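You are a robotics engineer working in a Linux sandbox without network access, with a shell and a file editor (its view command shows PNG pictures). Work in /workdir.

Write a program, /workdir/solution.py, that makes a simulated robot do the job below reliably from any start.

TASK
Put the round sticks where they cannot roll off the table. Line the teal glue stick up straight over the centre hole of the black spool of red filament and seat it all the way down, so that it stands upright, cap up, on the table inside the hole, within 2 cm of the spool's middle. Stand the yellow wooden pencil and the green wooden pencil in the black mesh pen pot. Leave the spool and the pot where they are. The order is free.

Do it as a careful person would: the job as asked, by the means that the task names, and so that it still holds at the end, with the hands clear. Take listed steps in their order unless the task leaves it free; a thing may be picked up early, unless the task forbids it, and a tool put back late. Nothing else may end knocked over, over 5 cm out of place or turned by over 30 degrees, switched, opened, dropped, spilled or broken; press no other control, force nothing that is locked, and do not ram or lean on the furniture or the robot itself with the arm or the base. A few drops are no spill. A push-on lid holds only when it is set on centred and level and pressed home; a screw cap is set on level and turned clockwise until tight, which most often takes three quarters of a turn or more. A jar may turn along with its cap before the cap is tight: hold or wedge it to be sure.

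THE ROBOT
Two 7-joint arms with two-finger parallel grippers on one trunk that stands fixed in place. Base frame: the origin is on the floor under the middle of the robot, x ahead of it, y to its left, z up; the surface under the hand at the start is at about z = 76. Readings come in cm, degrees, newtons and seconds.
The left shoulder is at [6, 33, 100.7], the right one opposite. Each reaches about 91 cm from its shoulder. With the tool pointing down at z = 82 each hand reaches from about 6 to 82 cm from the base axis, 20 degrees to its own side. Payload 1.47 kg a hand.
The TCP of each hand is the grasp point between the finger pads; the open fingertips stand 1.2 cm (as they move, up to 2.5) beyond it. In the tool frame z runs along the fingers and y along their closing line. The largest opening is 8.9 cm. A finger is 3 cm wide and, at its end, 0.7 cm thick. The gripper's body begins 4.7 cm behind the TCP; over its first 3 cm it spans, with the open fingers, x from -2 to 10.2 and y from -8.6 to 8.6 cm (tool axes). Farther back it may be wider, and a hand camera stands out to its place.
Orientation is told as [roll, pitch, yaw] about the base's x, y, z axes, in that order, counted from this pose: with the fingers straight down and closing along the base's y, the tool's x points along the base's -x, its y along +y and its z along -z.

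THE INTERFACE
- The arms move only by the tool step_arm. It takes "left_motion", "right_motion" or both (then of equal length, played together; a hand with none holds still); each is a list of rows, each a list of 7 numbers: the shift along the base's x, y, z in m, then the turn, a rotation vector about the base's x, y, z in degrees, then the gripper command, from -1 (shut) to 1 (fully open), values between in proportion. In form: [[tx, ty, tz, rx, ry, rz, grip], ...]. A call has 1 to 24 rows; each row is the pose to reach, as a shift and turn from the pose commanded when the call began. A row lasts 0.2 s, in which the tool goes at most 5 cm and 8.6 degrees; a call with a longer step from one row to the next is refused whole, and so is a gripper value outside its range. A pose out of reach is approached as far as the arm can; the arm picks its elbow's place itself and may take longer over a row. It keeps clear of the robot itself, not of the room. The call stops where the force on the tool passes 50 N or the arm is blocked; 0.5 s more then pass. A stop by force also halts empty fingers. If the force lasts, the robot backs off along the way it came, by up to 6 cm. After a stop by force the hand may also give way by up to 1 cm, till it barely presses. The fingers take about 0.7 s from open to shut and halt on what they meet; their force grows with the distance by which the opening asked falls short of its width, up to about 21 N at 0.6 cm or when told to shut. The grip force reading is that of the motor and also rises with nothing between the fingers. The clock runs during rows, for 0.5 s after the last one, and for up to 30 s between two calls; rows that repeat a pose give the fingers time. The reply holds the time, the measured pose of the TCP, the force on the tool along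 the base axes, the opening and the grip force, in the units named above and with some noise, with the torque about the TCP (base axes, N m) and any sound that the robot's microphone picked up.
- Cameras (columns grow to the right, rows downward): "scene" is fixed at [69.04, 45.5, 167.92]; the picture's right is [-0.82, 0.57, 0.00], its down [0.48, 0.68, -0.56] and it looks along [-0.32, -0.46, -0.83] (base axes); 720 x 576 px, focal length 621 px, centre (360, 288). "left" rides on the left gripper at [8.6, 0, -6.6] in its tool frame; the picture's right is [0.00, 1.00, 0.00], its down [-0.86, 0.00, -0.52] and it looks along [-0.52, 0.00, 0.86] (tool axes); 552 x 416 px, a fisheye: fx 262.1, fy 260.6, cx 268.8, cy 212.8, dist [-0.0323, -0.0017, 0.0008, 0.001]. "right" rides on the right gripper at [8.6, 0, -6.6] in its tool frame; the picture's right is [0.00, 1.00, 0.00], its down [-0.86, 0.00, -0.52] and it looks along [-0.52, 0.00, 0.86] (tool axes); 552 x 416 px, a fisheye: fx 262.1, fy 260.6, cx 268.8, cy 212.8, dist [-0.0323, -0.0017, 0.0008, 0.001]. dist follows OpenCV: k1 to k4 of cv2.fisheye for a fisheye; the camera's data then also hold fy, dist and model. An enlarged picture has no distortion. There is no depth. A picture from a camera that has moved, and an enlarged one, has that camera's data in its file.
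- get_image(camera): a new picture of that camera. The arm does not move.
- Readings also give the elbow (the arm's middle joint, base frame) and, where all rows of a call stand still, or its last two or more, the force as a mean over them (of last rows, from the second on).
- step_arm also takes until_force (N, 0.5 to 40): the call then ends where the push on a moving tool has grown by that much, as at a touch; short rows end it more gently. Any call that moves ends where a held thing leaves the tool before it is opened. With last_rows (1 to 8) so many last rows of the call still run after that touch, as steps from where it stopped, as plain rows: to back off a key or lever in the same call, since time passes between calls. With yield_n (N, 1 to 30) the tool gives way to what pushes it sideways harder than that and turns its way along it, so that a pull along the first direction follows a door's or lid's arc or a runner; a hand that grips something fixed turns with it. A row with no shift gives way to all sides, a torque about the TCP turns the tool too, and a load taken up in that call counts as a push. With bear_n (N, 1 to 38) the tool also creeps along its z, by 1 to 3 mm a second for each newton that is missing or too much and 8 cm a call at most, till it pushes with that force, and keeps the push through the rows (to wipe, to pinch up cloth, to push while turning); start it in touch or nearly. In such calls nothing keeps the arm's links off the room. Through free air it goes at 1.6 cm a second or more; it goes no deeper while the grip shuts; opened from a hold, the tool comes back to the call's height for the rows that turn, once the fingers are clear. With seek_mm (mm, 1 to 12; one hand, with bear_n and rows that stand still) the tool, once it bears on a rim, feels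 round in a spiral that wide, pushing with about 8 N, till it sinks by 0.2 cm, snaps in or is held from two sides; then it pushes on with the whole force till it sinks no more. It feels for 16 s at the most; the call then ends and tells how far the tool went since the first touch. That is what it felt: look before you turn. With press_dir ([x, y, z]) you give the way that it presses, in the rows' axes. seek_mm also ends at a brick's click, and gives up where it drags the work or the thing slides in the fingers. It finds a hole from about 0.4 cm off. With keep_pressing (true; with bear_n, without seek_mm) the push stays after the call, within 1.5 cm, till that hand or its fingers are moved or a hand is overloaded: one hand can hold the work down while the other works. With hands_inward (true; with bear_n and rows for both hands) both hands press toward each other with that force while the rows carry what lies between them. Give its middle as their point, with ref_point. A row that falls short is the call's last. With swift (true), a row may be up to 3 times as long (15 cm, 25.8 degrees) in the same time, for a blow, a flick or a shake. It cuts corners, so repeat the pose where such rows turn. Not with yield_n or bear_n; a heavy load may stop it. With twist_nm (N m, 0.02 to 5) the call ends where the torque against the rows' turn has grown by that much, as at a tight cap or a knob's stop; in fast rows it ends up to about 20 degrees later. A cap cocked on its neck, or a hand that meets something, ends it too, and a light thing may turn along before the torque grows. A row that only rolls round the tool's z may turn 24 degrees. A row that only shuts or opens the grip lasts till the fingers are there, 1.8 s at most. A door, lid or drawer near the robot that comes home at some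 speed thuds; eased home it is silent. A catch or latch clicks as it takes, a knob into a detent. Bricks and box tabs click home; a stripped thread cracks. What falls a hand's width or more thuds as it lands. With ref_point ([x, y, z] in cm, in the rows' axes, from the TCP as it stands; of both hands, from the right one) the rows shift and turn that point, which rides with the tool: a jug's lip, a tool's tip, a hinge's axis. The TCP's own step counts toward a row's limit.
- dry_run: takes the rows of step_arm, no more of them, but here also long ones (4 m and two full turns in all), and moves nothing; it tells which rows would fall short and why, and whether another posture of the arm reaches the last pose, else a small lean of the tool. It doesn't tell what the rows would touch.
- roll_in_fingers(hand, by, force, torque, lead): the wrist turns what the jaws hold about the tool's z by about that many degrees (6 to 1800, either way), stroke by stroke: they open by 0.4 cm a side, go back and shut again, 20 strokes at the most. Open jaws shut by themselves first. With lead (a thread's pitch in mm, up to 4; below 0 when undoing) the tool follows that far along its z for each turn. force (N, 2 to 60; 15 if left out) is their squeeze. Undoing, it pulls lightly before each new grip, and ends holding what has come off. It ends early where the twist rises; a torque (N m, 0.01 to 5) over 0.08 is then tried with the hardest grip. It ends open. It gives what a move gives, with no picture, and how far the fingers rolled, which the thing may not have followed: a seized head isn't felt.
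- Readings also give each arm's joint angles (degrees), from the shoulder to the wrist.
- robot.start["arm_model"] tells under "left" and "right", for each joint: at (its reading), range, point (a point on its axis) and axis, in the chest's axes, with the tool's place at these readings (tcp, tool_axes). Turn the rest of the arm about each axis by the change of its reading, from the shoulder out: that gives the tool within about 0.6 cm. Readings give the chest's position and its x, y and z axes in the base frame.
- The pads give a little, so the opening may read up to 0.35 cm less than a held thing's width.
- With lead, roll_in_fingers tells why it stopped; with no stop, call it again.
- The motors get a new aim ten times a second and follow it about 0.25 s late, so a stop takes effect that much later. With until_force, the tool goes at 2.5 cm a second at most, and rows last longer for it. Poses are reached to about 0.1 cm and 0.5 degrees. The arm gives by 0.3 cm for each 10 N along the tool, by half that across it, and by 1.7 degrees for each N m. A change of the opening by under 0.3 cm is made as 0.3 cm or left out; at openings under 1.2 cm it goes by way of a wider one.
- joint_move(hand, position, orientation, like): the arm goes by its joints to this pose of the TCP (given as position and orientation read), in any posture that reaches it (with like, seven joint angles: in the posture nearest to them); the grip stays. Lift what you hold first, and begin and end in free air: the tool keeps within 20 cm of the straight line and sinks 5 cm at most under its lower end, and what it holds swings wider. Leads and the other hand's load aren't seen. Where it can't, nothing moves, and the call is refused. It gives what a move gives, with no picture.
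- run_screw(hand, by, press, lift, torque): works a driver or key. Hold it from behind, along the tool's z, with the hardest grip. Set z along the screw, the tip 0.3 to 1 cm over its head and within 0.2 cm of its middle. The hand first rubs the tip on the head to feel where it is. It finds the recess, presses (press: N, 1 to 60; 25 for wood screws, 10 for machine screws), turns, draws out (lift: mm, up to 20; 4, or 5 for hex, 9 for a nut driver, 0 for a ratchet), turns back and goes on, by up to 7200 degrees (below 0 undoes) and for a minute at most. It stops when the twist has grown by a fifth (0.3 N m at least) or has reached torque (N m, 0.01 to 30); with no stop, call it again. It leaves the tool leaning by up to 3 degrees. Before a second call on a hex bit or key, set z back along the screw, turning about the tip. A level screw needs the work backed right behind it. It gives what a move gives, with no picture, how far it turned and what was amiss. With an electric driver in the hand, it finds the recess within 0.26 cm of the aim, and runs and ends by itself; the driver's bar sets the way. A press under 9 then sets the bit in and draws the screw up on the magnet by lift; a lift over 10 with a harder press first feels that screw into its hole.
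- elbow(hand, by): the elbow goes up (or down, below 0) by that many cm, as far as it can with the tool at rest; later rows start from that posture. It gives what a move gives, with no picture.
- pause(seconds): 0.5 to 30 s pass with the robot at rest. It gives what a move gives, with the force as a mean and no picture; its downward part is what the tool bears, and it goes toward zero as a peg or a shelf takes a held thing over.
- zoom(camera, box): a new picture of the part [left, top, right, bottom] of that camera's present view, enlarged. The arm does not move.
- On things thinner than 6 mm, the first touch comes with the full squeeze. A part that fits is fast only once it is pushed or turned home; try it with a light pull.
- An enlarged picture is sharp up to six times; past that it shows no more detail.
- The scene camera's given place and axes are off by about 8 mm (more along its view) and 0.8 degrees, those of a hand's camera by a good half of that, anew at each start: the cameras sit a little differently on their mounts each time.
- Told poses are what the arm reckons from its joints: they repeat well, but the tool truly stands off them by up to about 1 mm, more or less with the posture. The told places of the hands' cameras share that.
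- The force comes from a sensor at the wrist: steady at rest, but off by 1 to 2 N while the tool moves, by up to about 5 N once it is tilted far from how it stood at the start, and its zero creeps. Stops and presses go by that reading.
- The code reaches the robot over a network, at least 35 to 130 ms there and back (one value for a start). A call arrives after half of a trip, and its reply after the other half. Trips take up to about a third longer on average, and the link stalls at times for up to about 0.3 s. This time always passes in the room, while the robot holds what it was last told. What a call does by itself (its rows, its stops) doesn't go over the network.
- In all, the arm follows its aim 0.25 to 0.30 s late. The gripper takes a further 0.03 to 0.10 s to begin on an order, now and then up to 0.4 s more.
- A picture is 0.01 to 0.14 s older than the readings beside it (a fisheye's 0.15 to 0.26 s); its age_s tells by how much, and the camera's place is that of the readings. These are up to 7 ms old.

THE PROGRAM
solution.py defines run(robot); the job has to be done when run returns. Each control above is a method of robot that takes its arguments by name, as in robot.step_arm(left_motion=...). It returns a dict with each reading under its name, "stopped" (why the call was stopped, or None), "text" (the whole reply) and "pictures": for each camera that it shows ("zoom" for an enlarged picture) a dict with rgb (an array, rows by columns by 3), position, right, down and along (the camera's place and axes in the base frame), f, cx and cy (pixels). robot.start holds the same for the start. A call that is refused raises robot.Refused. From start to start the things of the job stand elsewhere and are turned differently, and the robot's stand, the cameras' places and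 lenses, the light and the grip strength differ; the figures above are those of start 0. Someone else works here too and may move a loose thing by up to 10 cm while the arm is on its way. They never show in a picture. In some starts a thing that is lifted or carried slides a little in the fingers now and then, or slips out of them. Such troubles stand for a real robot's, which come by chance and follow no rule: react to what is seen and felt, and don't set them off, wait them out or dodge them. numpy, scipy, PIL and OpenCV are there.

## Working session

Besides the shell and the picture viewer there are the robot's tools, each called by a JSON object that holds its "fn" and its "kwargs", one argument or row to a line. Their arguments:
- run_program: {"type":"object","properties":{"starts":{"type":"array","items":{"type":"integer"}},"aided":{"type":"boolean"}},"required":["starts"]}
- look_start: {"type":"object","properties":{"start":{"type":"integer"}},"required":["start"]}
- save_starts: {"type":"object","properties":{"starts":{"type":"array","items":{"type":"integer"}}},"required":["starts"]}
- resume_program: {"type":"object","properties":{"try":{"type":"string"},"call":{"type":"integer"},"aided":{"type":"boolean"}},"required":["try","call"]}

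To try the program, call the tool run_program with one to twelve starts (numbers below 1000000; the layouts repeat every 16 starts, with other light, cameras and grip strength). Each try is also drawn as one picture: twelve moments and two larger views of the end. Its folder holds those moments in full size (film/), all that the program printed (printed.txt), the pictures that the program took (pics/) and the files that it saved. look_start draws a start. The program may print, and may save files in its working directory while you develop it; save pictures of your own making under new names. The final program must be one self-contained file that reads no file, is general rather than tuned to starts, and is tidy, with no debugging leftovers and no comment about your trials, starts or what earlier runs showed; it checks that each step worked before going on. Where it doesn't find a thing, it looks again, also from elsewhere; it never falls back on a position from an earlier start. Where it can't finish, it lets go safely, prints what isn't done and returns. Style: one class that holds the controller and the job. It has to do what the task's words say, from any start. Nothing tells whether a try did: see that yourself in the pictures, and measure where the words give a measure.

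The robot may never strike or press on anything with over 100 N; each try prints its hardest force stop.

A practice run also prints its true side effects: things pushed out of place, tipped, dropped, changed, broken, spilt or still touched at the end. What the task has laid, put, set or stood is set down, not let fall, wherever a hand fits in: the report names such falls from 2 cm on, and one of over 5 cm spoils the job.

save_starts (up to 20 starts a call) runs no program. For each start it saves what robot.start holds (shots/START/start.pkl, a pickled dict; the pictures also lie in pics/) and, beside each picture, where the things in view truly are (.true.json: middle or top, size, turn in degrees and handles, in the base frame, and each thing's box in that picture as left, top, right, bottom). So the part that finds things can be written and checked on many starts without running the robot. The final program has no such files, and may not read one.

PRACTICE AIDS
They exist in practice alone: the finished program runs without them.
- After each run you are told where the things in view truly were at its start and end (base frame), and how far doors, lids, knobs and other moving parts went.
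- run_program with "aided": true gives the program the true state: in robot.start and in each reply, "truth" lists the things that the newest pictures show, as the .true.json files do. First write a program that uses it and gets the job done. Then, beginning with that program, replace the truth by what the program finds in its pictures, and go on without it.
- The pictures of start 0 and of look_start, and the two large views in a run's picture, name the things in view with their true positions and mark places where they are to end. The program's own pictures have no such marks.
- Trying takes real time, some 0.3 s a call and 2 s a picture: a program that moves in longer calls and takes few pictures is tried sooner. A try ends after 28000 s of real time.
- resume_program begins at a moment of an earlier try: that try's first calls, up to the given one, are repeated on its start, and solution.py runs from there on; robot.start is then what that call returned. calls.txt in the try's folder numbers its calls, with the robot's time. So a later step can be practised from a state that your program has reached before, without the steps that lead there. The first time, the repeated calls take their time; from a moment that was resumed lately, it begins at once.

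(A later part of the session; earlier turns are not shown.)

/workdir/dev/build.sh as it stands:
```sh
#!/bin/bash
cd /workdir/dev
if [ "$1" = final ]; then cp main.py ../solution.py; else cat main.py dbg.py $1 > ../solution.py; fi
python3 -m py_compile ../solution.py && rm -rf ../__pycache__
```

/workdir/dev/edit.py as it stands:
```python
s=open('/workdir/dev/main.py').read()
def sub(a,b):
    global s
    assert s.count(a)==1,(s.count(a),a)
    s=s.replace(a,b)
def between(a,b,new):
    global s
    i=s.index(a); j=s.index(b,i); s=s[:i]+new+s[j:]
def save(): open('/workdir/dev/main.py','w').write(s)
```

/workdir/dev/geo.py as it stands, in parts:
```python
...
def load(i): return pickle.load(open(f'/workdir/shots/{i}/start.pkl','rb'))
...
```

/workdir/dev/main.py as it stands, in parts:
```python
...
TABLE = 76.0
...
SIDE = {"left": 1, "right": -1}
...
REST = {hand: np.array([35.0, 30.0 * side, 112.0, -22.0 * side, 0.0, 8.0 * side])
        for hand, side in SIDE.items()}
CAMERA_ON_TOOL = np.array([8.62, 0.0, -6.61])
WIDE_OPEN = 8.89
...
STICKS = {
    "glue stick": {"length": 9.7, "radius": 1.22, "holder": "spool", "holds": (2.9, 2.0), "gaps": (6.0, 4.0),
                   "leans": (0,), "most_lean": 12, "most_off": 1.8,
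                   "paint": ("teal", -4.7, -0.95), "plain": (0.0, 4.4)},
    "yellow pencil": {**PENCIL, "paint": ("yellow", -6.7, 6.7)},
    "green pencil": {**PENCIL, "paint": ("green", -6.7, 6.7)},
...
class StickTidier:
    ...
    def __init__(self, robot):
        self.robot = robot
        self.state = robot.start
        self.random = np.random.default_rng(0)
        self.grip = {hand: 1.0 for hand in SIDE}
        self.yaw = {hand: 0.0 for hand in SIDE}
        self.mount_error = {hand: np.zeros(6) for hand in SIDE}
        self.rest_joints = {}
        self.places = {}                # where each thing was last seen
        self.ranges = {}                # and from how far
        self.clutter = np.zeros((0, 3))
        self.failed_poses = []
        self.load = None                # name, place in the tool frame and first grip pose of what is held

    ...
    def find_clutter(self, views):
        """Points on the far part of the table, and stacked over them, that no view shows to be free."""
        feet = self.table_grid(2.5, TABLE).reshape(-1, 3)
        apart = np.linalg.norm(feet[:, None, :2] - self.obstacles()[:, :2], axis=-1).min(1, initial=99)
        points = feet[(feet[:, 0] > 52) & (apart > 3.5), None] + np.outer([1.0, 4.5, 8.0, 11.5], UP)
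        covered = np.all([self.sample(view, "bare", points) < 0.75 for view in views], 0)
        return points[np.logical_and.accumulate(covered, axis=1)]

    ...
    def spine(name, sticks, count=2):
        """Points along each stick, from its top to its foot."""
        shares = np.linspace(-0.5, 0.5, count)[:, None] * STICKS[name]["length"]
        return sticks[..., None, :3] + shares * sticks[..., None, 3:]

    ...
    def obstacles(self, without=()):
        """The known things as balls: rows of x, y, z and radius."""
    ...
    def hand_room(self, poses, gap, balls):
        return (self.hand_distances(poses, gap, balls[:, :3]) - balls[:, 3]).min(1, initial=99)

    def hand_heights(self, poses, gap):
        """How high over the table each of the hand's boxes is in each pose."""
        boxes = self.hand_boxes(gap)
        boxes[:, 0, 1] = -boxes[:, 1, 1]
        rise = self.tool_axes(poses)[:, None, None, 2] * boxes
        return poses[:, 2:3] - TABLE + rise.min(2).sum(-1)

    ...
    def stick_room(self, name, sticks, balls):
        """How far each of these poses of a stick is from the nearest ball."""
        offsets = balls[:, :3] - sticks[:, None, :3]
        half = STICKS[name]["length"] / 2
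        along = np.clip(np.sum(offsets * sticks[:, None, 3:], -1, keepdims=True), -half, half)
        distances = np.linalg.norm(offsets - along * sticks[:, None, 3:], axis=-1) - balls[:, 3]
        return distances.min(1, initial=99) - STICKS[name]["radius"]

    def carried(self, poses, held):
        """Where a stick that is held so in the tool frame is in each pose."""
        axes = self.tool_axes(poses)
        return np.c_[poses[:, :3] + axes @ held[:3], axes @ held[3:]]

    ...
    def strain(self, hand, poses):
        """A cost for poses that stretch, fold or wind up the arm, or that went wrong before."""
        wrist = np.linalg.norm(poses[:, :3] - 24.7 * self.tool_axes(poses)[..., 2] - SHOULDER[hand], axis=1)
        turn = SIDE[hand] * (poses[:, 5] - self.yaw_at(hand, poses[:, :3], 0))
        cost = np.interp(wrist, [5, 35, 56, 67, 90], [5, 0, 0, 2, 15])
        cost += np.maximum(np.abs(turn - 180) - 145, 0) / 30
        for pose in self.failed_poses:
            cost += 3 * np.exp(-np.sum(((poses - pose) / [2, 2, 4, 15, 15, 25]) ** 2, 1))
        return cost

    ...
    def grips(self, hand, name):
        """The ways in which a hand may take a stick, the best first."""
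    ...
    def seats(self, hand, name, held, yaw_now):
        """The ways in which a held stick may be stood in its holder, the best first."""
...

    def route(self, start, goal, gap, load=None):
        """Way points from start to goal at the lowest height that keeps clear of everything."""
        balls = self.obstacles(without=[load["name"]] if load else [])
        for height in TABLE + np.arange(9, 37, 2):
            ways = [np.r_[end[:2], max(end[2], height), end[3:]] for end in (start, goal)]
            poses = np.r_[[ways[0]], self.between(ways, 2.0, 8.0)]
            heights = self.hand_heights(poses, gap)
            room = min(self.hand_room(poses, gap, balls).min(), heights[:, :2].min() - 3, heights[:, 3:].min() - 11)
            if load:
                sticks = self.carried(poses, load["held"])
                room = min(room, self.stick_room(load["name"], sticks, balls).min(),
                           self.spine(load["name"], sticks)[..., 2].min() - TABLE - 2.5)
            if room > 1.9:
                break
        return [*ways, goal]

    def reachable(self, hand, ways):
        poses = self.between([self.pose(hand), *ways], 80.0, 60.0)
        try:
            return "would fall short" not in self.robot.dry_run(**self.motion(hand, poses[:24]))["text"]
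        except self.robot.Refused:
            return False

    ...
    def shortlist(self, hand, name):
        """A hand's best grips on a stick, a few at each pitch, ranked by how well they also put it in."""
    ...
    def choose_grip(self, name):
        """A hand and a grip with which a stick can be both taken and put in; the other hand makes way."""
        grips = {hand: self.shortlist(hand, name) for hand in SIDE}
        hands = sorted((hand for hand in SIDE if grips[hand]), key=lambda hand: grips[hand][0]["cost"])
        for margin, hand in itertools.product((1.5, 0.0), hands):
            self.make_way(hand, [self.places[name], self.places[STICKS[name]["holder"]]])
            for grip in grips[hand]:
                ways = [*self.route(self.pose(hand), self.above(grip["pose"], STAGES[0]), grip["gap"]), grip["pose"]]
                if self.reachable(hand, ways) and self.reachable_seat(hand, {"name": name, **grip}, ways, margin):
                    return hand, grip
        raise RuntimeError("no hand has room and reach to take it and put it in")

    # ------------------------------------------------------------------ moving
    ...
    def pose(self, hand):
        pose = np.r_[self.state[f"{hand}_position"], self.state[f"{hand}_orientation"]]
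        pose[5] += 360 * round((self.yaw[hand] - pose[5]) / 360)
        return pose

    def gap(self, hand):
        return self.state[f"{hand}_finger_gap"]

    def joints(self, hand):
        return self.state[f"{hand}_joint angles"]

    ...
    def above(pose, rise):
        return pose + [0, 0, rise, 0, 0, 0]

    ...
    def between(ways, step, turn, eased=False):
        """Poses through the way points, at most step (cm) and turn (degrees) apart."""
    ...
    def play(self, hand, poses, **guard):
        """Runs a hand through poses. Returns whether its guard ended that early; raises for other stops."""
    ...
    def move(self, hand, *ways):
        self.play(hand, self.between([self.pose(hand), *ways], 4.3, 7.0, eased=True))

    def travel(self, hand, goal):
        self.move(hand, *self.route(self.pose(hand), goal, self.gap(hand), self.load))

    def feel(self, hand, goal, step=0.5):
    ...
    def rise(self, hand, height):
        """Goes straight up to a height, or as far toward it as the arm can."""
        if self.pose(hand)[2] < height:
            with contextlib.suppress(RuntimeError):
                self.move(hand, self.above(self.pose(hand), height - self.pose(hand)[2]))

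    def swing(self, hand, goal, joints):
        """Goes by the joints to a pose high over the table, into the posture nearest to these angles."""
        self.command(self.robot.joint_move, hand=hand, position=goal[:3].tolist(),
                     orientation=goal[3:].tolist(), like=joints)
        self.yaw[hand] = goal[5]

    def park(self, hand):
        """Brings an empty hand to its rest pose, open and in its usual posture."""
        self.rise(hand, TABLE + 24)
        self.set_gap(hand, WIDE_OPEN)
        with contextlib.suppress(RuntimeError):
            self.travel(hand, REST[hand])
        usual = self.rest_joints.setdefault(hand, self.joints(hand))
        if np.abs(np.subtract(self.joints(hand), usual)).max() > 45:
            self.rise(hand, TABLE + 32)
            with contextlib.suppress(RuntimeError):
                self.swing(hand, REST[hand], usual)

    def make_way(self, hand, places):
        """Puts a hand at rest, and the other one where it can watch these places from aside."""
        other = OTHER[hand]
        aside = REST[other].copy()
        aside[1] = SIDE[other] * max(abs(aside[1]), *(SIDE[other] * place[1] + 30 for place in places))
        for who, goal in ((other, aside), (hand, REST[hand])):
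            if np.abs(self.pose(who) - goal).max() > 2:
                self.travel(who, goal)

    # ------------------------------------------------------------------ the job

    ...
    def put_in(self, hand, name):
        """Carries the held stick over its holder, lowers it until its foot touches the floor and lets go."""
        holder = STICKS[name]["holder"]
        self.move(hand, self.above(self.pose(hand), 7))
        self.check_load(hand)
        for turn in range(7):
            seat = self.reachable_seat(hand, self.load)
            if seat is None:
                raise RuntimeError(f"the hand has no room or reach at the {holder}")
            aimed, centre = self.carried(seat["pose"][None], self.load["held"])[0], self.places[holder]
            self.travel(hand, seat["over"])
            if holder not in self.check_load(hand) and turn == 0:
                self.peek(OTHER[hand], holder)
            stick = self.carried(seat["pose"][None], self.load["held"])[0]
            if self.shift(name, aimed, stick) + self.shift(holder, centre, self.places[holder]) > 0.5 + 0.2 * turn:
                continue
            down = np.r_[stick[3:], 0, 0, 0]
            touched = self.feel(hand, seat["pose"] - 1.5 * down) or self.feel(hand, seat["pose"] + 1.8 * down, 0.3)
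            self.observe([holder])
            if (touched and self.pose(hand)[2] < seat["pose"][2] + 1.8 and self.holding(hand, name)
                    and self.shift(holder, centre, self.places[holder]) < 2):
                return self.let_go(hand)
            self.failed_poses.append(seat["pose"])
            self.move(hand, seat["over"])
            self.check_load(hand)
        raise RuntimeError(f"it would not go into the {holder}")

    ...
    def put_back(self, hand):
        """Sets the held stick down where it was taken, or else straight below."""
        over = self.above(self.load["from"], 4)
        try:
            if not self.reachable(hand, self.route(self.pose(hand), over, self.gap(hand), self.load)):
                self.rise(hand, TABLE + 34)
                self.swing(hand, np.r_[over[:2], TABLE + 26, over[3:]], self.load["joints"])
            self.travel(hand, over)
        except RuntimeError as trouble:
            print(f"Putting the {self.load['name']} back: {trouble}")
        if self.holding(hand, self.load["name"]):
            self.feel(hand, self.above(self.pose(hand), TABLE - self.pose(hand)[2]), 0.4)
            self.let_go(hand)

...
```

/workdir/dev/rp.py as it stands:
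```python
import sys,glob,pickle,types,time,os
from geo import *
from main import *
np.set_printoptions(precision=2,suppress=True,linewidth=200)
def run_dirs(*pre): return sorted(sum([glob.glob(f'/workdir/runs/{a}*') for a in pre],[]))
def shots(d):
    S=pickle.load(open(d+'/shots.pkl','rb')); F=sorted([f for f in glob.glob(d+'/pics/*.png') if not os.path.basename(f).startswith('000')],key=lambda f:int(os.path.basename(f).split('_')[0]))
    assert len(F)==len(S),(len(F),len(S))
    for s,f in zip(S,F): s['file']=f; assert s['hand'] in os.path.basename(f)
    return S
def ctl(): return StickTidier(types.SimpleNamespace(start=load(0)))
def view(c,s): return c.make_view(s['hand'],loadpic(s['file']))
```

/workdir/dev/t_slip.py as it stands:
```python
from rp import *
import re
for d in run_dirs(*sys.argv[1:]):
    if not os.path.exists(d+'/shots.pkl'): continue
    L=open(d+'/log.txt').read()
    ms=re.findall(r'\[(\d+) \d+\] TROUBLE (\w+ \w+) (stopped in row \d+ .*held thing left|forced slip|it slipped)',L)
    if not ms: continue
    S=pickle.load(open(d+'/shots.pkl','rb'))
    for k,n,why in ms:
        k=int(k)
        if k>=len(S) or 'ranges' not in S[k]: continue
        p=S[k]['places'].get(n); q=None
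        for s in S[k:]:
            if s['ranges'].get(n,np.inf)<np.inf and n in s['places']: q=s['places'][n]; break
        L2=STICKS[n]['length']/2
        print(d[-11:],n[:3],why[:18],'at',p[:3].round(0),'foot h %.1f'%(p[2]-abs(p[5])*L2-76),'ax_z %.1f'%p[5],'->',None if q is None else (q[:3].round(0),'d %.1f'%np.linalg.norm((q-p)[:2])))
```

```bash
cd /workdir/dev; cp main.py main_v4.py; cat > e_tmp.py <<'EOF'
from edit import *
between('''    def route(self, start''','''    def reachable(self''','''    def clear_height(self, leg, gap, load):
        """The lowest height at which a hand clears all known things on a leg between two poses. It also
        keeps well over anything that may lie on the table, unless it has a load and no clutter is near."""
        balls = self.obstacles(without=[load["name"]] if load else [])
        clutter = np.c_[self.clutter, np.full(len(self.clutter), 2.5)]
        poses = np.r_[leg[:1], self.between(leg, 2.0, 8.0)]
        for height in TABLE + np.arange(4, 37):
            poses[:, 2] = height
            heights = self.hand_heights(poses, gap)
            room = min(self.hand_room(poses, gap, balls).min(), heights.min())
            headroom = min(heights[:, :2].min() - 3, heights[:, 3:].min() - 11)
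            if load:
                name, sticks = load["name"], self.carried(poses, load["held"])
                lowest = self.spine(name, sticks)[..., 2].min() - TABLE
                room = min(room, self.stick_room(name, sticks, balls).min() - 0.5, lowest)
                aside = min(self.hand_room(poses, gap, clutter).min(), self.stick_room(name, sticks, clutter).min())
                headroom = max(min(headroom, lowest - 2.5), aside)
            if min(room, headroom) > 1.9:
                break
        return height

    def route(self, start, goal, gap, load=None):
        """Way points from start to goal that keep clear of everything. A load goes as low as it can
        on each leg, so that it would not fall far."""
        span = max(np.linalg.norm((goal - start)[:2]) / 3, np.linalg.norm((goal - start)[3:]) / 25)
        ways = np.linspace(start, goal, 2 + (min(int(span), 7) if load else 0))
        heights = [self.clear_height(ways[index:index + 2], gap, load) for index in range(len(ways) - 1)]
        ways[:, 2] = np.maximum([start[2], *heights], [*heights, goal[2]]).clip(min(start[2], goal[2]))
        return [*ways, goal]

''')
sub('''        half = STICKS[name]["length"] / 2
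        along = np.clip''','''        half = STICKS[name]["length"] / 2 - STICKS[name]["radius"]
        along = np.clip''')
sub('''        self.move(hand, *self.route(self.pose(hand), goal, self.gap(hand), self.load))
''','''        self.move(hand, *self.route(self.pose(hand), goal, self.gap(hand)))

    def carry(self, hand, goal):
        """Takes the held stick to a pose, at a slow and even pace."""
        ways = self.route(self.pose(hand), goal, self.gap(hand), self.load)
        self.play(hand, self.between([self.pose(hand), *ways], 2.5, 6.5))
''')
sub('''        self.move(hand, self.above(self.pose(hand), 7))
''','''        self.move(hand, self.above(self.pose(hand), 2))
''')
sub('''            self.travel(hand, seat["over"])
''','''            self.carry(hand, seat["over"])
''')
sub('''            self.travel(hand, over)
''','''            self.carry(hand, over)
''')
sub('''            if seat is None:
''','''            if seat is None:
                self.failed_poses.append(self.load["from"])
''')
sub('''[2, 2, 4, 15, 15, 25]''','''[2, 2, 20, 15, 15, 25]''')
sub('''                    return hand, grip
''','''                    return hand, grip
        self.failed_poses += [grip["pose"] for hand in hands for grip in grips[hand]]
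''')
sub('''        self.rest_joints = {}
''','')
sub('''        usual = self.rest_joints.setdefault(hand, self.joints(hand))
        if np.abs(np.subtract(self.joints(hand), usual)).max() > 45:
            self.rise(hand, TABLE + 32)
            with contextlib.suppress(RuntimeError):
                self.swing(hand, REST[hand], usual)
''','''        if np.abs(np.subtract(self.joints(hand), REST_JOINTS)).max() > 45:
            self.rise(hand, TABLE + 32)
            with contextlib.suppress(RuntimeError):
                self.swing(hand, REST[hand], REST_JOINTS)
''')
sub('''CAMERA_ON_TOOL =''','''REST_JOINTS = [50.0, -53.0, -36.0, 128.0, -10.0, 87.0, -148.0]      # of either arm
CAMERA_ON_TOOL =''')
sub('''            if np.abs(self.pose(who) - goal).max() > 2:
                self.travel(who, goal)
''','''            if np.abs(self.pose(who) - goal).max() > 2:
                with contextlib.suppress(RuntimeError):
                    self.travel(who, goal)
''')
save()
EOF
python3 e_tmp.py
cat > t_route.py <<'EOF'
from rp import *
for d in run_dirs(*sys.argv[1:]):
    S=[s for s in shots(d) if s['mount'].any()]; c=ctl(); a,b=S[:2]
    for s in (a,b): c.mount_error[s['hand']]=s['mount']
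    c.places=dict(S[2]['places']); c.clutter=c.find_clutter([view(c,s) for s in (a,b)])
    print(d[-7:])
    for n in STICKS:
        if n not in c.places: continue
        G={h:c.shortlist(h,n) for h in SIDE}
        h=min((h for h in SIDE if G[h]),key=lambda h:G[h][0]['cost']); g=G[h][0]
        seat=c.seats(h,n,g['held'],g['pose'][5])[0]; t=time.process_time()
        R=np.array(c.route(g['pose'],seat['over'],2*STICKS[n]['radius'],{'name':n,**g})); t=time.process_time()-t
        print('  ',n[:3],h[0],'d%.0f'%np.linalg.norm((R[0]-R[-1])[:2]),'foot',(c.spine(n,c.carried(R,g['held']))[...,2].min(1)-76).round(1),'%.2fs'%t)
        if 'glue' in n: c.places[n]=np.r_[c.places['spool'][:2],80.85,0,0,-1]
EOF
python3 t_route.py 021
```

```text
start27
   glu l d12 foot [6.2 7.2 7.2 7.2 7.2 6.9] 0.21s
   yel l d27 foot [ 4.9  4.8  4.7  3.8  4.2  9.8 13.7 12.9 12.5 12.3] 0.55s
   gre r d22 foot [ 4.9  4.8  4.7  3.8  7.2 11.8 13.7 12.9 12.5 12.3] 0.44s
start28
   glu l d37 foot [2.1 2.1 2.1 2.1 2.1 6.1 7.1 7.1 7.1 6.9] 0.38s
   yel l d50 foot [ 4.9  4.8  4.7  3.8  4.2  3.8 12.7 12.9 12.5 12.3] 0.61s
   gre r d10 foot [ 6.9 14.7 15.2 13.7 12.5 12.3] 0.47s
start29
   glu l d31 foot [2.1 2.1 2.1 2.1 2.1 7.1 7.1 7.1 7.1 6.9] 0.35s
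   yel l d19 foot [ 4.9  4.5  6.2  8.1 11.4 14.  13.  12.5 12.3] 0.48s
   gre r d28 foot [ 4.9  4.8  4.7  3.8  4.2  8.8 13.7 12.9 12.5 12.3] 0.46s
start30
   glu l d26 foot [2.2 2.2 2.2 2.2 6.2 7.2 7.2 7.2 7.2 6.9] 0.28s
   yel l d16 foot [ 4.9  9.1  8.4 10.2 14.4 13.2 12.5 12.3] 0.33s
   gre r d25 foot [ 4.9  4.8  4.7  3.8  5.2  9.8 13.7 12.9 12.5 12.3] 0.46s
start31
   glu l d21 foot [2.1 2.1 3.1 4.1 7.1 7.1 7.1 7.1 7.1 6.9] 0.23s
   yel l d30 foot [ 4.9  4.8  4.7  3.8  4.2  6.8 13.7 12.9 12.5 12.3] 0.63s
   gre r d22 foot [ 4.9  4.8  4.7  4.8  7.2 10.8 13.7 12.9 12.5 12.3] 0.44s
start32
   glu l d18 foot [2.1 2.1 7.1 7.1 7.1 7.1 7.1 6.9] 0.27s
   yel l d54 foot [ 4.9  5.8 10.7  8.8  7.2  5.8 11.7 12.9 12.5 12.3] 0.65s
   gre r d19 foot [ 4.9  4.5  4.2  5.1 14.4 13.  13.  12.5 12.3] 0.43s
start33
   glu l d38 foot [2.1 2.1 2.1 2.1 2.1 6.1 7.1 7.1 7.1 6.9] 0.30s
   yel l d24 foot [ 4.9  4.8  4.7  3.8  6.2  9.8 13.7 12.9 12.5 12.3] 0.49s
   gre r d42 foot [ 4.9  4.8  4.7  3.8  4.2  3.8 12.7 12.9 12.5 12.3] 0.46s
start34
   glu l d17 foot [3.1 4.1 7.1 7.1 7.1 7.1 7.1 6.9] 0.18s
   yel r d18 foot [ 4.9  5.1  7.4 11.2 14.4 13.2 12.5 12.3] 0.35s
   gre r d49 foot [ 4.9  4.8  4.7  3.8  4.2  4.8 11.7 12.9 12.5 12.3] 0.35s
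start35
   glu l d25 foot [2.1 2.1 2.1 2.1 6.1 7.1 7.1 7.1 7.1 6.9] 0.25s
   yel l d41 foot [ 4.9  4.8  4.7  4.8  4.2  3.8 12.7 12.9 12.5 12.3] 0.41s
   gre l d26 foot [ 4.9  4.8  4.7  3.8  5.2  9.8 13.7 12.9 12.5 12.3] 0.45s
start36
   glu l d11 foot [7.1 7.1 7.1 7.1 7.1 6.9] 0.15s
   yel r d17 foot [ 4.9  8.1  8.4 11.2 14.4 13.2 12.5 12.3] 0.30s
   gre r d56 foot [ 4.9  6.8  6.7  6.8  5.2  3.8 11.7 12.9 12.5 12.3] 0.38s
start37
   glu l d10 foot [7.2 7.2 7.2 7.2 7.2 6.9] 0.22s
   yel l d37 foot [ 4.9  4.8  4.7  3.8  4.2  4.8 13.7 12.9 12.5 12.3] 0.43s
   gre r d17 foot [13.9 14.1 14.4 14.2 13.4 13.2 12.5 12.3] 0.52s
start38
   glu l d22 foot [2.1 2.1 2.1 2.1 7.1 7.1 7.1 7.1 7.1 6.9] 0.27s
   yel r d23 foot [ 4.9  4.8  4.7  3.8  4.2 13.8 13.7 12.9 12.5 12.3] 0.39s
   gre r d19 foot [ 6.9  7.5  7.2  6.1  8.4 14.  13.  12.5 12.3] 0.31s
```

```bash
cd /workdir/dev; ./build.sh
```

```text
(no output)
```

{"fn": "run_program", "kwargs": {
  "starts": [27,38,52,56,30,35,39,40],
  "aided": true
}}

```text
start 27: the program ran to its end; ended at 246 s after 150 calls; force stops 0; side effects: none; picture: runs/023_start27/film.png
truly, at the start (base frame, cm): glue stick middle [58.1, 28.5, 80.8], turned 149.0 degrees; table near end top [55.0, 3.0, 76.0], turned -90.0 degrees; pencil middle [49.9, 4.2, 76.4], turned 163.0 degrees; pen pot middle [58.3, -20.5, 80.9], turned -157.0 degrees; pencil middle [41.8, -33.4, 76.4], turned 99.0 degrees; sanding block middle [69.0, -22.0, 77.5], turned -90.0 degrees; filament dryer switch middle [75.2, -33.0, 78.5], turned to -12.0 degrees (shut -12.0, open 12.0); printed bearing block middle [70.0, -6.0, 77.1], turned -90.0 degrees
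truly, at the end (base frame, cm): glue stick middle [60.2, 16.8, 80.8], turned 158.0 degrees; table near end top [55.0, 3.0, 76.0], turned -90.0 degrees; pencil middle [58.8, -18.7, 83.7], turned 43.0 degrees; pen pot middle [58.3, -20.5, 80.9], turned -157.0 degrees; pencil middle [59.5, -19.5, 83.6], turned 47.0 degrees; filament spool middle [60.3, 16.9, 78.2], turned -90.0 degrees
truly, parts that move: filament dryer switch turns from -12 (shut) to 12 (open) degrees: -12 at the start, -12 to -12 on the way, -12 at the end; parts scale tare button slides from 0 (shut) to 2 (open) mm: -0 at the start, -0 to -0 on the way, -0 at the end; printer switch turns from -12 (shut) to 12 (open) degrees: -12 at the start, -12 to -12 on the way, -12 at the end; bed carriage slides from 0 (shut) to 130 (open) mm: 0 at the start, 0 to 0 on the way, 0 at the end; print key slides from 0 (shut) to 2 (open) mm: -0 at the start, -0 to -0 on the way, -0 at the end; print head slides from -60 (shut) to 60 (open) mm: 0 at the start, 0 to 0 on the way, 0 at the end; printer gantry slides from 0 (shut) to 135 (open) mm: 0 at the start, 0 to 0 on the way, 0 at the end; top drawer unit drawer slides from 0 (shut) to 455 (open) mm: 0 at the start, 0 to 0 on the way, 0 at the end

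start 38: the program ran to its end; ended at 217 s after 139 calls; force stops 0; side effects: none; picture: runs/023_start38/film.png
truly, at the start (base frame, cm): glue stick middle [46.4, 20.3, 80.8], turned -149.0 degrees; table near end top [60.0, -2.0, 76.0], turned -90.0 degrees; pencil middle [46.7, -7.4, 76.4], turned -76.0 degrees; pen pot middle [60.9, -20.4, 80.9], turned -46.0 degrees; pencil middle [70.1, -39.9, 76.4], turned 143.0 degrees
truly, at the end (base frame, cm): glue stick middle [64.9, 8.6, 80.8], turned -154.0 degrees; table near end top [60.0, -2.0, 76.0], turned -90.0 degrees; pencil middle [61.9, -19.2, 83.5], turned -141.0 degrees; pen pot middle [60.9, -20.4, 80.9], turned -46.0 degrees; pencil middle [62.5, -19.8, 83.6], turned 40.0 degrees
truly, parts that move: parts scale tare button slides from 0 (shut) to 2 (open) mm: -0 at the start, -0 to -0 on the way, -0 at the end; printer switch turns from -12 (shut) to 12 (open) degrees: -12 at the start, -12 to -12 on the way, -12 at the end; bed carriage slides from 0 (shut) to 130 (open) mm: 0 at the start, 0 to 0 on the way, 0 at the end; print key slides from 0 (shut) to 2 (open) mm: -0 at the start, -0 to -0 on the way, -0 at the end; printer stop key slides from 0 (shut) to 2 (open) mm: -0 at the start, -0 to -0 on the way, -0 at the end; front left charger contact slides from 0 (shut) to 3 (open) mm: -0 at the start, -0 to -0 on the way, -0 at the end; print head slides from -60 (shut) to 60 (open) mm: 0 at the start, 0 to 0 on the way, 0 at the end; filament dryer lid turns from 0 (shut) to 105 (open) degrees: -0 at the start, -0 to -0 on the way, -0 at the end

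start 52: the program ran to its end; ended at 311 s after 190 calls; force stops 0; side effects: none; picture: runs/023_start52/film.png
truly, at the start (base frame, cm): glue stick middle [55.5, 36.6, 80.8], turned -62.0 degrees; table near end top [60.0, -2.0, 76.0], turned -90.0 degrees; pencil middle [49.8, -2.5, 76.4], turned 97.0 degrees; pen pot middle [61.3, 9.1, 80.9], turned -111.0 degrees; pencil middle [61.0, -47.4, 76.4], turned 28.0 degrees
truly, at the end (base frame, cm): glue stick middle [57.1, 25.3, 80.8], turned -65.0 degrees; table near end top [60.0, -2.0, 76.0], turned -90.0 degrees; pencil middle [62.5, 10.2, 83.6], turned 37.0 degrees; pen pot middle [61.3, 9.1, 80.9], turned -111.0 degrees; pencil middle [62.9, 9.6, 83.7], turned 37.0 degrees; filament spool middle [57.0, 25.4, 78.2], turned -90.0 degrees
truly, parts that move: parts scale tare button slides from 0 (shut) to 2 (open) mm: -0 at the start, -0 to -0 on the way, -0 at the end; printer switch turns from -12 (shut) to 12 (open) degrees: -12 at the start, -12 to -12 on the way, -12 at the end; front right charger contact slides from 0 (shut) to 3 (open) mm: -0 at the start, -0 to -0 on the way, -0 at the end; front left charger contact slides from 0 (shut) to 3 (open) mm: -0 at the start, -0 to -0 on the way, -0 at the end; servo tester switch turns from -12 (shut) to 12 (open) degrees: -12 at the start, -12 to -12 on the way, -12 at the end; servo horn turns from -88 (shut) to 88 (open) degrees: -0 at the start, -0 to -0 on the way, -0 at the end; rear right charger contact slides from 0 (shut) to 3 (open) mm: -0 at the start, -0 to -0 on the way, -0 at the end; rear left charger contact slides from 0 (shut) to 3 (open) mm: -0 at the start, -0 to -0 on the way, -0 at the end
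The green pencil: it slipped out of the fingers

start 56: the program ran to its end; ended at 248 s after 148 calls; force stops 0; side effects: none; picture: runs/023_start56/film.png
truly, at the start (base frame, cm): glue stick middle [45.5, 34.7, 80.8], turned -138.0 degrees; table near end top [55.0, 3.0, 76.0], turned -90.0 degrees; pencil middle [45.8, 6.8, 76.4], turned -163.0 degrees; pen pot middle [52.9, -6.4, 80.9], turned 40.0 degrees; pencil middle [55.4, -18.6, 76.4], turned -151.0 degrees; filament spool middle [61.5, 21.5, 78.2], turned -90.0 degrees; parts scale tare button middle [64.4, 33.5, 77.9], slid to -0.0 (shut 0.0, open 0.2)
truly, at the end (base frame, cm): glue stick middle [61.5, 21.5, 80.8], turned -138.0 degrees; table near end top [55.0, 3.0, 76.0], turned -90.0 degrees; pencil middle [54.5, -6.7, 83.5], turned -168.0 degrees; pen pot middle [52.9, -6.4, 80.9], turned 40.0 degrees; pencil middle [54.3, -5.9, 83.5], turned -167.0 degrees; filament spool middle [61.5, 21.5, 78.2], turned -90.0 degrees
truly, parts that move: parts scale tare button slides from 0 (shut) to 2 (open) mm: -0 at the start, -0 to -0 on the way, -0 at the end; front left charger contact slides from 0 (shut) to 3 (open) mm: -0 at the start, -0 to -0 on the way, -0 at the end; front right charger contact slides from 0 (shut) to 3 (open) mm: -0 at the start, -0 to -0 on the way, -0 at the end; printer switch turns from -12 (shut) to 12 (open) degrees: -12 at the start, -12 to -12 on the way, -12 at the end; rear right charger contact slides from 0 (shut) to 3 (open) mm: -0 at the start, -0 to -0 on the way, -0 at the end; rear left charger contact slides from 0 (shut) to 3 (open) mm: -0 at the start, -0 to -0 on the way, -0 at the end; bed carriage slides from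 0 (shut) to 130 (open) mm: 0 at the start, 0 to 0 on the way, 0 at the end; print key slides from 0 (shut) to 2 (open) mm: -0 at the start, -0 to -0 on the way, -0 at the end

start 30: the program ran to its end; ended at 239 s after 147 calls; force stops 0; side effects: none; picture: runs/023_start30/film.png
truly, at the start (base frame, cm): glue stick middle [51.8, 26.3, 80.8], turned 94.0 degrees; table near end top [60.0, 3.0, 76.0], turned -90.0 degrees; pencil middle [52.2, 5.9, 76.4], turned -133.0 degrees; pen pot middle [55.4, -8.7, 80.9], turned 71.0 degrees; pencil middle [57.0, -34.5, 76.4], turned -114.0 degrees
truly, at the end (base frame, cm): glue stick middle [74.1, 12.9, 80.8], turned 146.0 degrees; table near end top [60.0, 3.0, 76.0], turned -90.0 degrees; pencil middle [56.3, -10.0, 83.6], turned -47.0 degrees; pen pot middle [55.4, -8.7, 80.9], turned 71.0 degrees; pencil middle [57.6, -8.2, 84.0], turned 176.0 degrees
truly, parts that move: printer switch turns from -12 (shut) to 12 (open) degrees: -12 at the start, -12 to -12 on the way, -12 at the end; parts scale tare button slides from 0 (shut) to 2 (open) mm: -0 at the start, -0 to -0 on the way, -0 at the end; front right charger contact slides from 0 (shut) to 3 (open) mm: -0 at the start, -0 to -0 on the way, -0 at the end; bed carriage slides from 0 (shut) to 130 (open) mm: 0 at the start, 0 to 0 on the way, 0 at the end; print head slides from -60 (shut) to 60 (open) mm: 0 at the start, 0 to 0 on the way, 0 at the end; printer gantry slides from 0 (shut) to 135 (open) mm: 0 at the start, 0 to 0 on the way, 0 at the end; print key slides from 0 (shut) to 2 (open) mm: -0 at the start, -0 to -0 on the way, -0 at the end; front left charger contact slides from 0 (shut) to 3 (open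) mm: -0 at the start, -0 to -0 on the way, -0 at the end

start 35: the program ran to its end; ended at 249 s after 147 calls; force stops 0; side effects: none; picture: runs/023_start35/film.png
truly, at the start (base frame, cm): glue stick middle [47.7, 34.9, 80.8], turned -105.0 degrees; table near end top [50.0, 8.0, 76.0], turned -90.0 degrees; pencil middle [42.3, 17.4, 76.4], turned -164.0 degrees; pen pot middle [47.5, -21.0, 80.9], turned 6.0 degrees; pencil middle [37.2, -0.9, 76.4], turned 32.0 degrees; sanding block middle [64.0, -17.0, 77.5], turned -90.0 degrees; filament spool middle [58.9, 12.4, 78.2], turned -90.0 degrees; printed bearing block middle [65.0, -1.0, 77.1], turned -90.0 degrees
truly, at the end (base frame, cm): glue stick middle [59.0, 12.3, 80.8], turned -118.0 degrees; table near end top [50.0, 8.0, 76.0], turned -90.0 degrees; pencil middle [47.9, -22.7, 83.8], turned -44.0 degrees; pen pot middle [47.5, -21.0, 80.9], turned 7.0 degrees; pencil middle [48.6, -22.1, 83.5], turned 129.0 degrees; parts scale tare button middle [59.4, 38.5, 77.9], slid to -0.0 (shut 0.0, open 0.2); filament spool middle [58.9, 12.4, 78.2], turned -90.0 degrees
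truly, parts that move: parts scale tare button slides from 0 (shut) to 2 (open) mm: -0 at the start, -0 to -0 on the way, -0 at the end; printer switch turns from -12 (shut) to 12 (open) degrees: -12 at the start, -12 to -12 on the way, -12 at the end; front left charger contact slides from 0 (shut) to 3 (open) mm: -0 at the start, -0 to -0 on the way, -0 at the end; rear left charger contact slides from 0 (shut) to 3 (open) mm: -0 at the start, -0 to -0 on the way, -0 at the end; front right charger contact slides from 0 (shut) to 3 (open) mm: -0 at the start, -0 to -0 on the way, -0 at the end; bed carriage slides from 0 (shut) to 130 (open) mm: 0 at the start, 0 to 0 on the way, 0 at the end; printer stop key slides from 0 (shut) to 2 (open) mm: -0 at the start, -0 to -0 on the way, -0 at the end; printer gantry slides from 0 (shut) to 135 (open) mm: 0 at the start, 0 to 0 on the way, 0 at the end

start 39: the program ran to its end; ended at 228 s after 140 calls; force stops 0; side effects: none; picture: runs/023_start39/film.png
truly, at the start (base frame, cm): glue stick middle [52.7, 36.1, 80.8], turned 101.0 degrees; table near end top [55.0, 8.0, 76.0], turned -90.0 degrees; pencil middle [60.7, 29.2, 76.4], turned 9.0 degrees; pen pot middle [44.6, 0.2, 80.9], turned 131.0 degrees; pencil middle [55.6, -35.6, 76.4], turned -156.0 degrees; filament spool middle [64.1, 18.9, 78.2], turned -90.0 degrees; parts scale tare button middle [64.4, 38.5, 77.9], slid to -0.0 (shut 0.0, open 0.2)
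truly, at the end (base frame, cm): glue stick middle [64.0, 18.9, 80.8], turned 103.0 degrees; table near end top [55.0, 8.0, 76.0], turned -90.0 degrees; pencil middle [44.9, -1.3, 83.5], turned 99.0 degrees; pen pot middle [44.6, 0.2, 80.9], turned 131.0 degrees; pencil middle [46.1, 1.3, 83.6], turned 179.0 degrees
truly, parts that move: parts scale tare button slides from 0 (shut) to 2 (open) mm: -0 at the start, -0 to -0 on the way, -0 at the end; front left charger contact slides from 0 (shut) to 3 (open) mm: -0 at the start, -0 to -0 on the way, -0 at the end; printer switch turns from -12 (shut) to 12 (open) degrees: -12 at the start, -12 to -12 on the way, -12 at the end; rear left charger contact slides from 0 (shut) to 3 (open) mm: -0 at the start, -0 to -0 on the way, -0 at the end; front right charger contact slides from 0 (shut) to 3 (open) mm: -0 at the start, -0 to -0 on the way, -0 at the end; bed carriage slides from 0 (shut) to 130 (open) mm: 0 at the start, 0 to 0 on the way, 0 at the end; print head slides from -60 (shut) to 60 (open) mm: 0 at the start, 0 to 0 on the way, 0 at the end; print key slides from 0 (shut) to 2 (open) mm: -0 at the start, -0 to -0 on the way, -0 at the end

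start 40: the program ran to its end; ended at 242 s after 143 calls; force stops 0; side effects: none; picture: runs/023_start40/film.png
truly, at the start (base frame, cm): glue stick middle [45.5, 34.7, 80.8], turned -138.0 degrees; table near end top [55.0, 3.0, 76.0], turned -90.0 degrees; pencil middle [45.8, 6.8, 76.4], turned -163.0 degrees; pen pot middle [52.9, -6.4, 80.9], turned 40.0 degrees; pencil middle [55.4, -18.6, 76.4], turned -151.0 degrees; filament spool middle [61.5, 21.5, 78.2], turned -90.0 degrees; printed bearing block middle [70.0, -6.0, 77.1], turned -90.0 degrees; sanding block middle [69.0, -22.0, 77.5], turned -90.0 degrees
truly, at the end (base frame, cm): glue stick middle [61.4, 21.5, 80.8], turned -132.0 degrees; table near end top [55.0, 3.0, 76.0], turned -90.0 degrees; pencil middle [54.5, -6.7, 83.5], turned -168.0 degrees; pen pot middle [52.9, -6.4, 80.9], turned 40.0 degrees; pencil middle [54.3, -6.0, 83.5], turned -168.0 degrees; filament spool middle [61.5, 21.5, 78.2], turned -90.0 degrees
truly, parts that move: parts scale tare button slides from 0 (shut) to 2 (open) mm: -0 at the start, -0 to -0 on the way, -0 at the end; front left charger contact slides from 0 (shut) to 3 (open) mm: -0 at the start, -0 to -0 on the way, -0 at the end; front right charger contact slides from 0 (shut) to 3 (open) mm: -0 at the start, -0 to -0 on the way, -0 at the end; printer switch turns from -12 (shut) to 12 (open) degrees: -12 at the start, -12 to -12 on the way, -12 at the end; rear right charger contact slides from 0 (shut) to 3 (open) mm: -0 at the start, -0 to -0 on the way, -0 at the end; rear left charger contact slides from 0 (shut) to 3 (open) mm: -0 at the start, -0 to -0 on the way, -0 at the end; bed carriage slides from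 0 (shut) to 130 (open) mm: 0 at the start, 0 to 0 on the way, 0 at the end; print key slides from 0 (shut) to 2 (open) mm: -0 at the start, -0 to -0 on the way, -0 at the end
```

```bash
cd /workdir/dev; python3 summ.py 022 | grep -v " dry " | cut -c1-200; python3 t_slip.py 022
```

```text
(no output)
```

```bash
cd /workdir/dev; python3 summ.py 023 | grep -v " dry " | cut -c1-200; python3 t_slip.py 023; grep -B7 -A3 "slipped" ../runs/023_start52/log.txt | cut -c1-260
```

```text
== 023_start27
    [0 11] joint_move [50.5, -53.1, -35.8, 127.7, -9.6, 87.1, -148.5]
    [8 46] GRIP glue stick left [57.9 28.6 84.8  0.   0.  55.2] hold 2.0 gap 6.0 cost 1.8
    [42 171] GRIP yellow pencil right [ 44.8   5.9  78.5   0.    0.  -17.5] hold 3.8 gap 3.0 cost 3.3
    [56 217] pot[58. -19.7] r25 .31/.31 e[-0.29 0.82]
    [60 246] END [np.True_, np.True_, np.True_] 60.7759747
== 023_start30
    [8 38] GRIP glue stick left [ 51.6  26.6  83.8   0.   20.  111.6] hold 2.9 gap 6.0 cost 7.7
    [16 67]  seat (array([ 73.7,  13. ,  84. ,   0. ,  20. , 163.5]), 5.5)
    [38 156] SHORT left hand out of reach, approached as far as the arm can: row 8 (row 8: joint 3, 7 at its end (1 is at the shoulder); short by 1.1 cm and 4.0 degrees)
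    [38 160] joint_move [50.1, -53.4, -35.6, 127.9, -9.3, 86.9, -148.7]
    [54 227] SHORT right hand out of reach, approached as far as the arm can: row 18 (row 18: joint 6, 7 at its end (1 is at the shoulder); short by 0.3 cm and 2.0 degrees)
    [54 228] SHORT right hand out of reach, approached as far as the arm can: row 1 (row 1: joint 6, 7 at its end (1 is at the shoulder); short by 1.0 cm and 0.0 degrees)
    [54 233] joint_move [50.4, -53.3, -35.9, 127.8, -9.4, 87.0, -148.6]
    [56 239] END [np.True_, np.True_, np.True_] 58.214757609
== 023_start35
    [38 157] SHORT left hand out of reach, approached as far as the arm can: row 5 (row 5: joint 3, 7 at its end (1 is at the shoulder); short by 0.8 cm and 2.0 degrees)
    [38 161] joint_move [50.7, -53.4, -36.0, 127.8, -9.5, 87.2, -148.6]
    [54 235] SHORT left hand out of reach, approached as far as the arm can: row 5 (row 5: joint 3, 7 at its end (1 is at the shoulder); short by 1.0 cm and 2.0 degrees)
    [54 239] joint_move [50.5, -53.6, -36.0, 127.9, -9.5, 86.9, -148.6]
    [56 249] END [np.True_, np.True_, np.True_] 60.862156986
== 023_start38
    [8 38] GRIP glue stick left [46.3 20.1 83.9  0.   0.  42.3] hold 2.9 gap 6.0 cost 5.0
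    [16 64]  seat (array([64.7,  8.4, 83.9,  0. , -0. , 37.3]), 5.5)
    [40 146] GRIP green pencil right [ 66.1 -36.8  78.5   0.    0.  -36.9] hold 3.8 gap 3.0 cost 3.9
    [56 217] END [np.True_, np.True_, np.True_] 58.103925354
== 023_start39
    [8 41] GRIP glue stick left [52.5 36.1 83.9  0.   0.  63.9] hold 2.9 gap 6.0 cost 3.3
    [24 94] GRIP yellow pencil left [56.5 28.4 78.5  0.   0.   9.1] hold 3.8 gap 3.0 cost 3.6
    [40 150] GRIP green pencil right [  59.5  -33.7   78.5    0.     0.  -155.7] hold 3.8 gap 3.0 cost 3.5
    [56 228] END [np.True_, np.True_, np.True_] 62.207534381
== 023_start40
    [40 166] GRIP yellow pencil left [ 49.8   8.1  78.5   0.    0.  197.3] hold 3.8 gap 3.0 cost 3.2
    [56 242] END [np.True_, np.True_, np.True_] 60.200389821
== 023_start52
    [0 11] joint_move [50.7, -53.5, -35.9, 127.8, -9.7, 87.1, -148.2]
    [8 44] LOOK [60.94  9.08 76.  ]
    [10 56] LOOK [48.  5. 76.]
    [52 220] TROUBLE green pencil it slipped out of the fingers
    [54 222] LOOK [ 61.23 -47.25  78.36]
    [56 228] gre[61.3 -46.9 76.4 -0. ] r35 .19/.94 e[a-0.40 l-0.07 z-0.02 y0.0] MOVED2.0
    [68 289] SHORT right hand out of reach, approached as far as the arm can: row 10 (row 10: joint 1 at its end (1 is at the shoulder); short by 0.7 cm and 5.0 degrees)
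    [70 297] SHORT right hand out of reach, approached as far as the arm can: row 12 (row 12: joint 6, 7 at its end (1 is at the shoulder); short by 0.4 cm and 2.0 degrees)
    [70 297] SHORT right hand out of reach, approached as far as the arm can: row 1 (row 1: joint 6, 7 at its end (1 is at the shoulder); short by 1.1 cm and 0.0 degrees)
    [70 302] joint_move [50.3, -53.5, -35.7, 128.0, -9.6, 87.0, -148.4]
    [72 311] END [np.True_, np.True_, np.True_] 71.876930565
== 023_start56
    [0 10] joint_move [50.6, -53.2, -35.9, 127.7, -9.4, 87.2, -148.5]
    [18 80]  held [0.07 5.34] slant -0.2 was [0.06 3.54] -0.2 z91 e[-0.12 -0.17  0.04] dz9.7/9.7 SLID
    [58 248] END [np.True_, np.True_, np.True_] 60.565680152
glu-far:n10 m0.20 x0.34; glu-near:n39 m0.19 x0.67; glu-unseen:4; gre-unseen:14; pen-far:n84 m0.10 x0.30; pen-near:n59 m0.04 x0.19; penIN-near:n31 m0.19 x0.51; pot-far:n55 m0.30 x0.46; pot-near:n10 m0.
023_start52 gre it slipped at [ 61. -47.  78.] foot h 2.3 ax_z 0.0 -> (array([ 61., -47.,  76.]), 'd 0.3')
[44 176]   obs spo= .54/.36 | pot= .46/.00 | glu= .61/.76 | yel= .63/.73 | gre UNSEEN
[44 183] GRIP green pencil right [  65.7  -45.1   78.5    0.     0.  -150.9] hold 3.8 gap 3.0 cost 1.9
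[46 193]   obs spo= .53/.00 | pot= .42/.00 | glu= .73/.00 | yel= .70/.00 | gre[61.4 -47.2 76.4 0. ] r24 .14/.96 e[a0.46 l-0.04 z-0.02 y0.2]
[48 199]   obs gre[61.4 -47.2 76.4 0. ] r19 .17/.97 e[a0.44 l0.01 z-0.02 y0.1]
[50 202]   obs gre[61.3 -47.3 76.4 0. ] r17 .15/.91 e[a0.31 l-0.03 z-0.02 y0.1]
[50 205]  touch z78.56 goal 77.87 F [0.1, 0.1, -0.2] J [133, -50, -133, 90, -41, 58, -16]
[50 206]  shut 0.73
[52 220] TROUBLE green pencil it slipped out of the fingers
[54 222]   obs spo= .56/.36 | pot= .47/.00 | glu= .72/.82 | yel= .63/.77 | gre UNSEEN
[54 222] LOOK [ 61.23 -47.25  78.36]
[56 228]   obs spo= .54/.00 | pot= .43/.00 | glu= .67/.00 | yel= .66/.00 | gre[61.3 -46.9 76.4 -0. ] r35 .19/.94 e[a-0.40 l-0.07 z-0.02 y0.0] MOVED2.0
```

```bash
cd /workdir/runs; grep -H "SLID" */log.txt | cut -c1-170
```

```text
006_start0/log.txt:[27 33]  held [0.11 4.67] slant -1.4 was [0.   3.05] -0.0 z91 e[-0.39 -0.22  0.05] dz9.8/9.7 SLID
006_start0/log.txt:[119 178]  held [-7.16  2.55] slant 85.1 was [-4.8   2.09] 90.0 z86 e[a2.90 l0.00 z-0.41 y0.3] SLID
006_start0/log.txt:[124 191]  held [-5.01  2.04] slant 88.9 was [-7.16  2.55] 85.1 z104 e[-0.25  0.28 -0.7 ] dz16.5/16.4 SLID
006_start1/log.txt:[30 36]  held [-1.21  2.41] slant 55.5 was [0.   3.05] -0.0 z91 e[0.2  0.92 0.58] dz7.5/9.7 SLID
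006_start1/log.txt:[43 53]  held [-0.28  2.25] slant 30.1 was [-1.53  2.78] 55.1 z90 e[-0.58  0.21  0.53] dz9.8/8.6 SLID
006_start1/log.txt:[47 57]  held [0.06 2.34] slant 15.3 was [-0.28  2.25] 30.1 z90 e[-0.03  0.01  0.78] dz10.0/10.1 SLID
006_start1/log.txt:[55 66]  held [0.06 3.41] slant 8.7 was [-0.23  3.05] 22.0 z91 e[ 0.45 -0.15 -0.19] dz10.0/10.3 SLID
006_start1/log.txt:[59 71]  held [0.52 2.41] slant 5.3 was [0.06 3.41] 8.7 z91 e[ 0.64 -0.25  0.74] dz9.8/10.1 SLID
006_start1/log.txt:[155 222]  held [-8.87  3.29] slant 82.3 was [-4.8   2.09] 90.0 z86 e[a3.71 l0.03 z-1.13 y-0.2] SLID
006_start1/log.txt:[187 272]  held [-7.65  2.91] slant 83.9 was [-4.8   2.09] 90.0 z85 e[a2.55 l-0.03 z-0.74 y-0.3] SLID
006_start1/log.txt:[221 325]  held [-6.08  2.39] slant 87.2 was [-4.8   2.09] 90.0 z86 e[a1.04 l0.01 z-0.29 y-0.1] SLID
006_start1/log.txt:[276 405]  held [-1.23  2.52] slant 46.6 was [-1.76  1.97] 70.0 z85 e[ 0.   -0.42 -0.28] dz6.1/3.2 SLID
006_start1/log.txt:[289 427]  held [-4.61  4.58] slant 55.0 was [-1.16  2.43] 46.7 z90 e[-0.11 -0.09 -3.65] dz10.0/10.1 SLID
006_start1/log.txt:[293 431]  held [-3.41  3.87] slant 54.3 was [-4.61  4.58] 55.0 z94 e[ 0.47  0.07 -2.17] dz9.7/10.2 SLID
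009_start14/log.txt:[82 301]  held [-4.91  1.13] slant 101.0 was [-4.8   2.09] 90.0 z86 e[a0.13 l0.02 z-1.39 y-0.1] SLID
018_start1/log.txt:[16 54]  held [0.   4.15] slant -0.0 was [0.   3.05] -0.0 z91 e[-0.07 -0.22  0.  ] dz9.7/9.7 SLID
019_start10/log.txt:[82 346]  held [-4.8   2.94] slant 80.8 was [-4.77  2.18] 89.8 z86 e[a-0.23 l-0.11 z0.03 y0.3] SLID
019_start12/log.txt:[76 305]  held [-4.77  2.06] slant 88.5 was [-4.74  2.48] 83.5 z90 e[a-0.75 l-0.01 z0.14 y-0.3] SLID
021_start36/log.txt:[34 110]  held [-4.75  2.86] slant 81.2 was [-4.81  2.1 ] 90.2 z85 e[a-0.56 l-0.08 z0.09 y-0.2] SLID
023_start56/log.txt:[18 80]  held [0.07 5.34] slant -0.2 was [0.06 3.54] -0.2 z91 e[-0.12 -0.17  0.04] dz9.7/9.7 SLID
```

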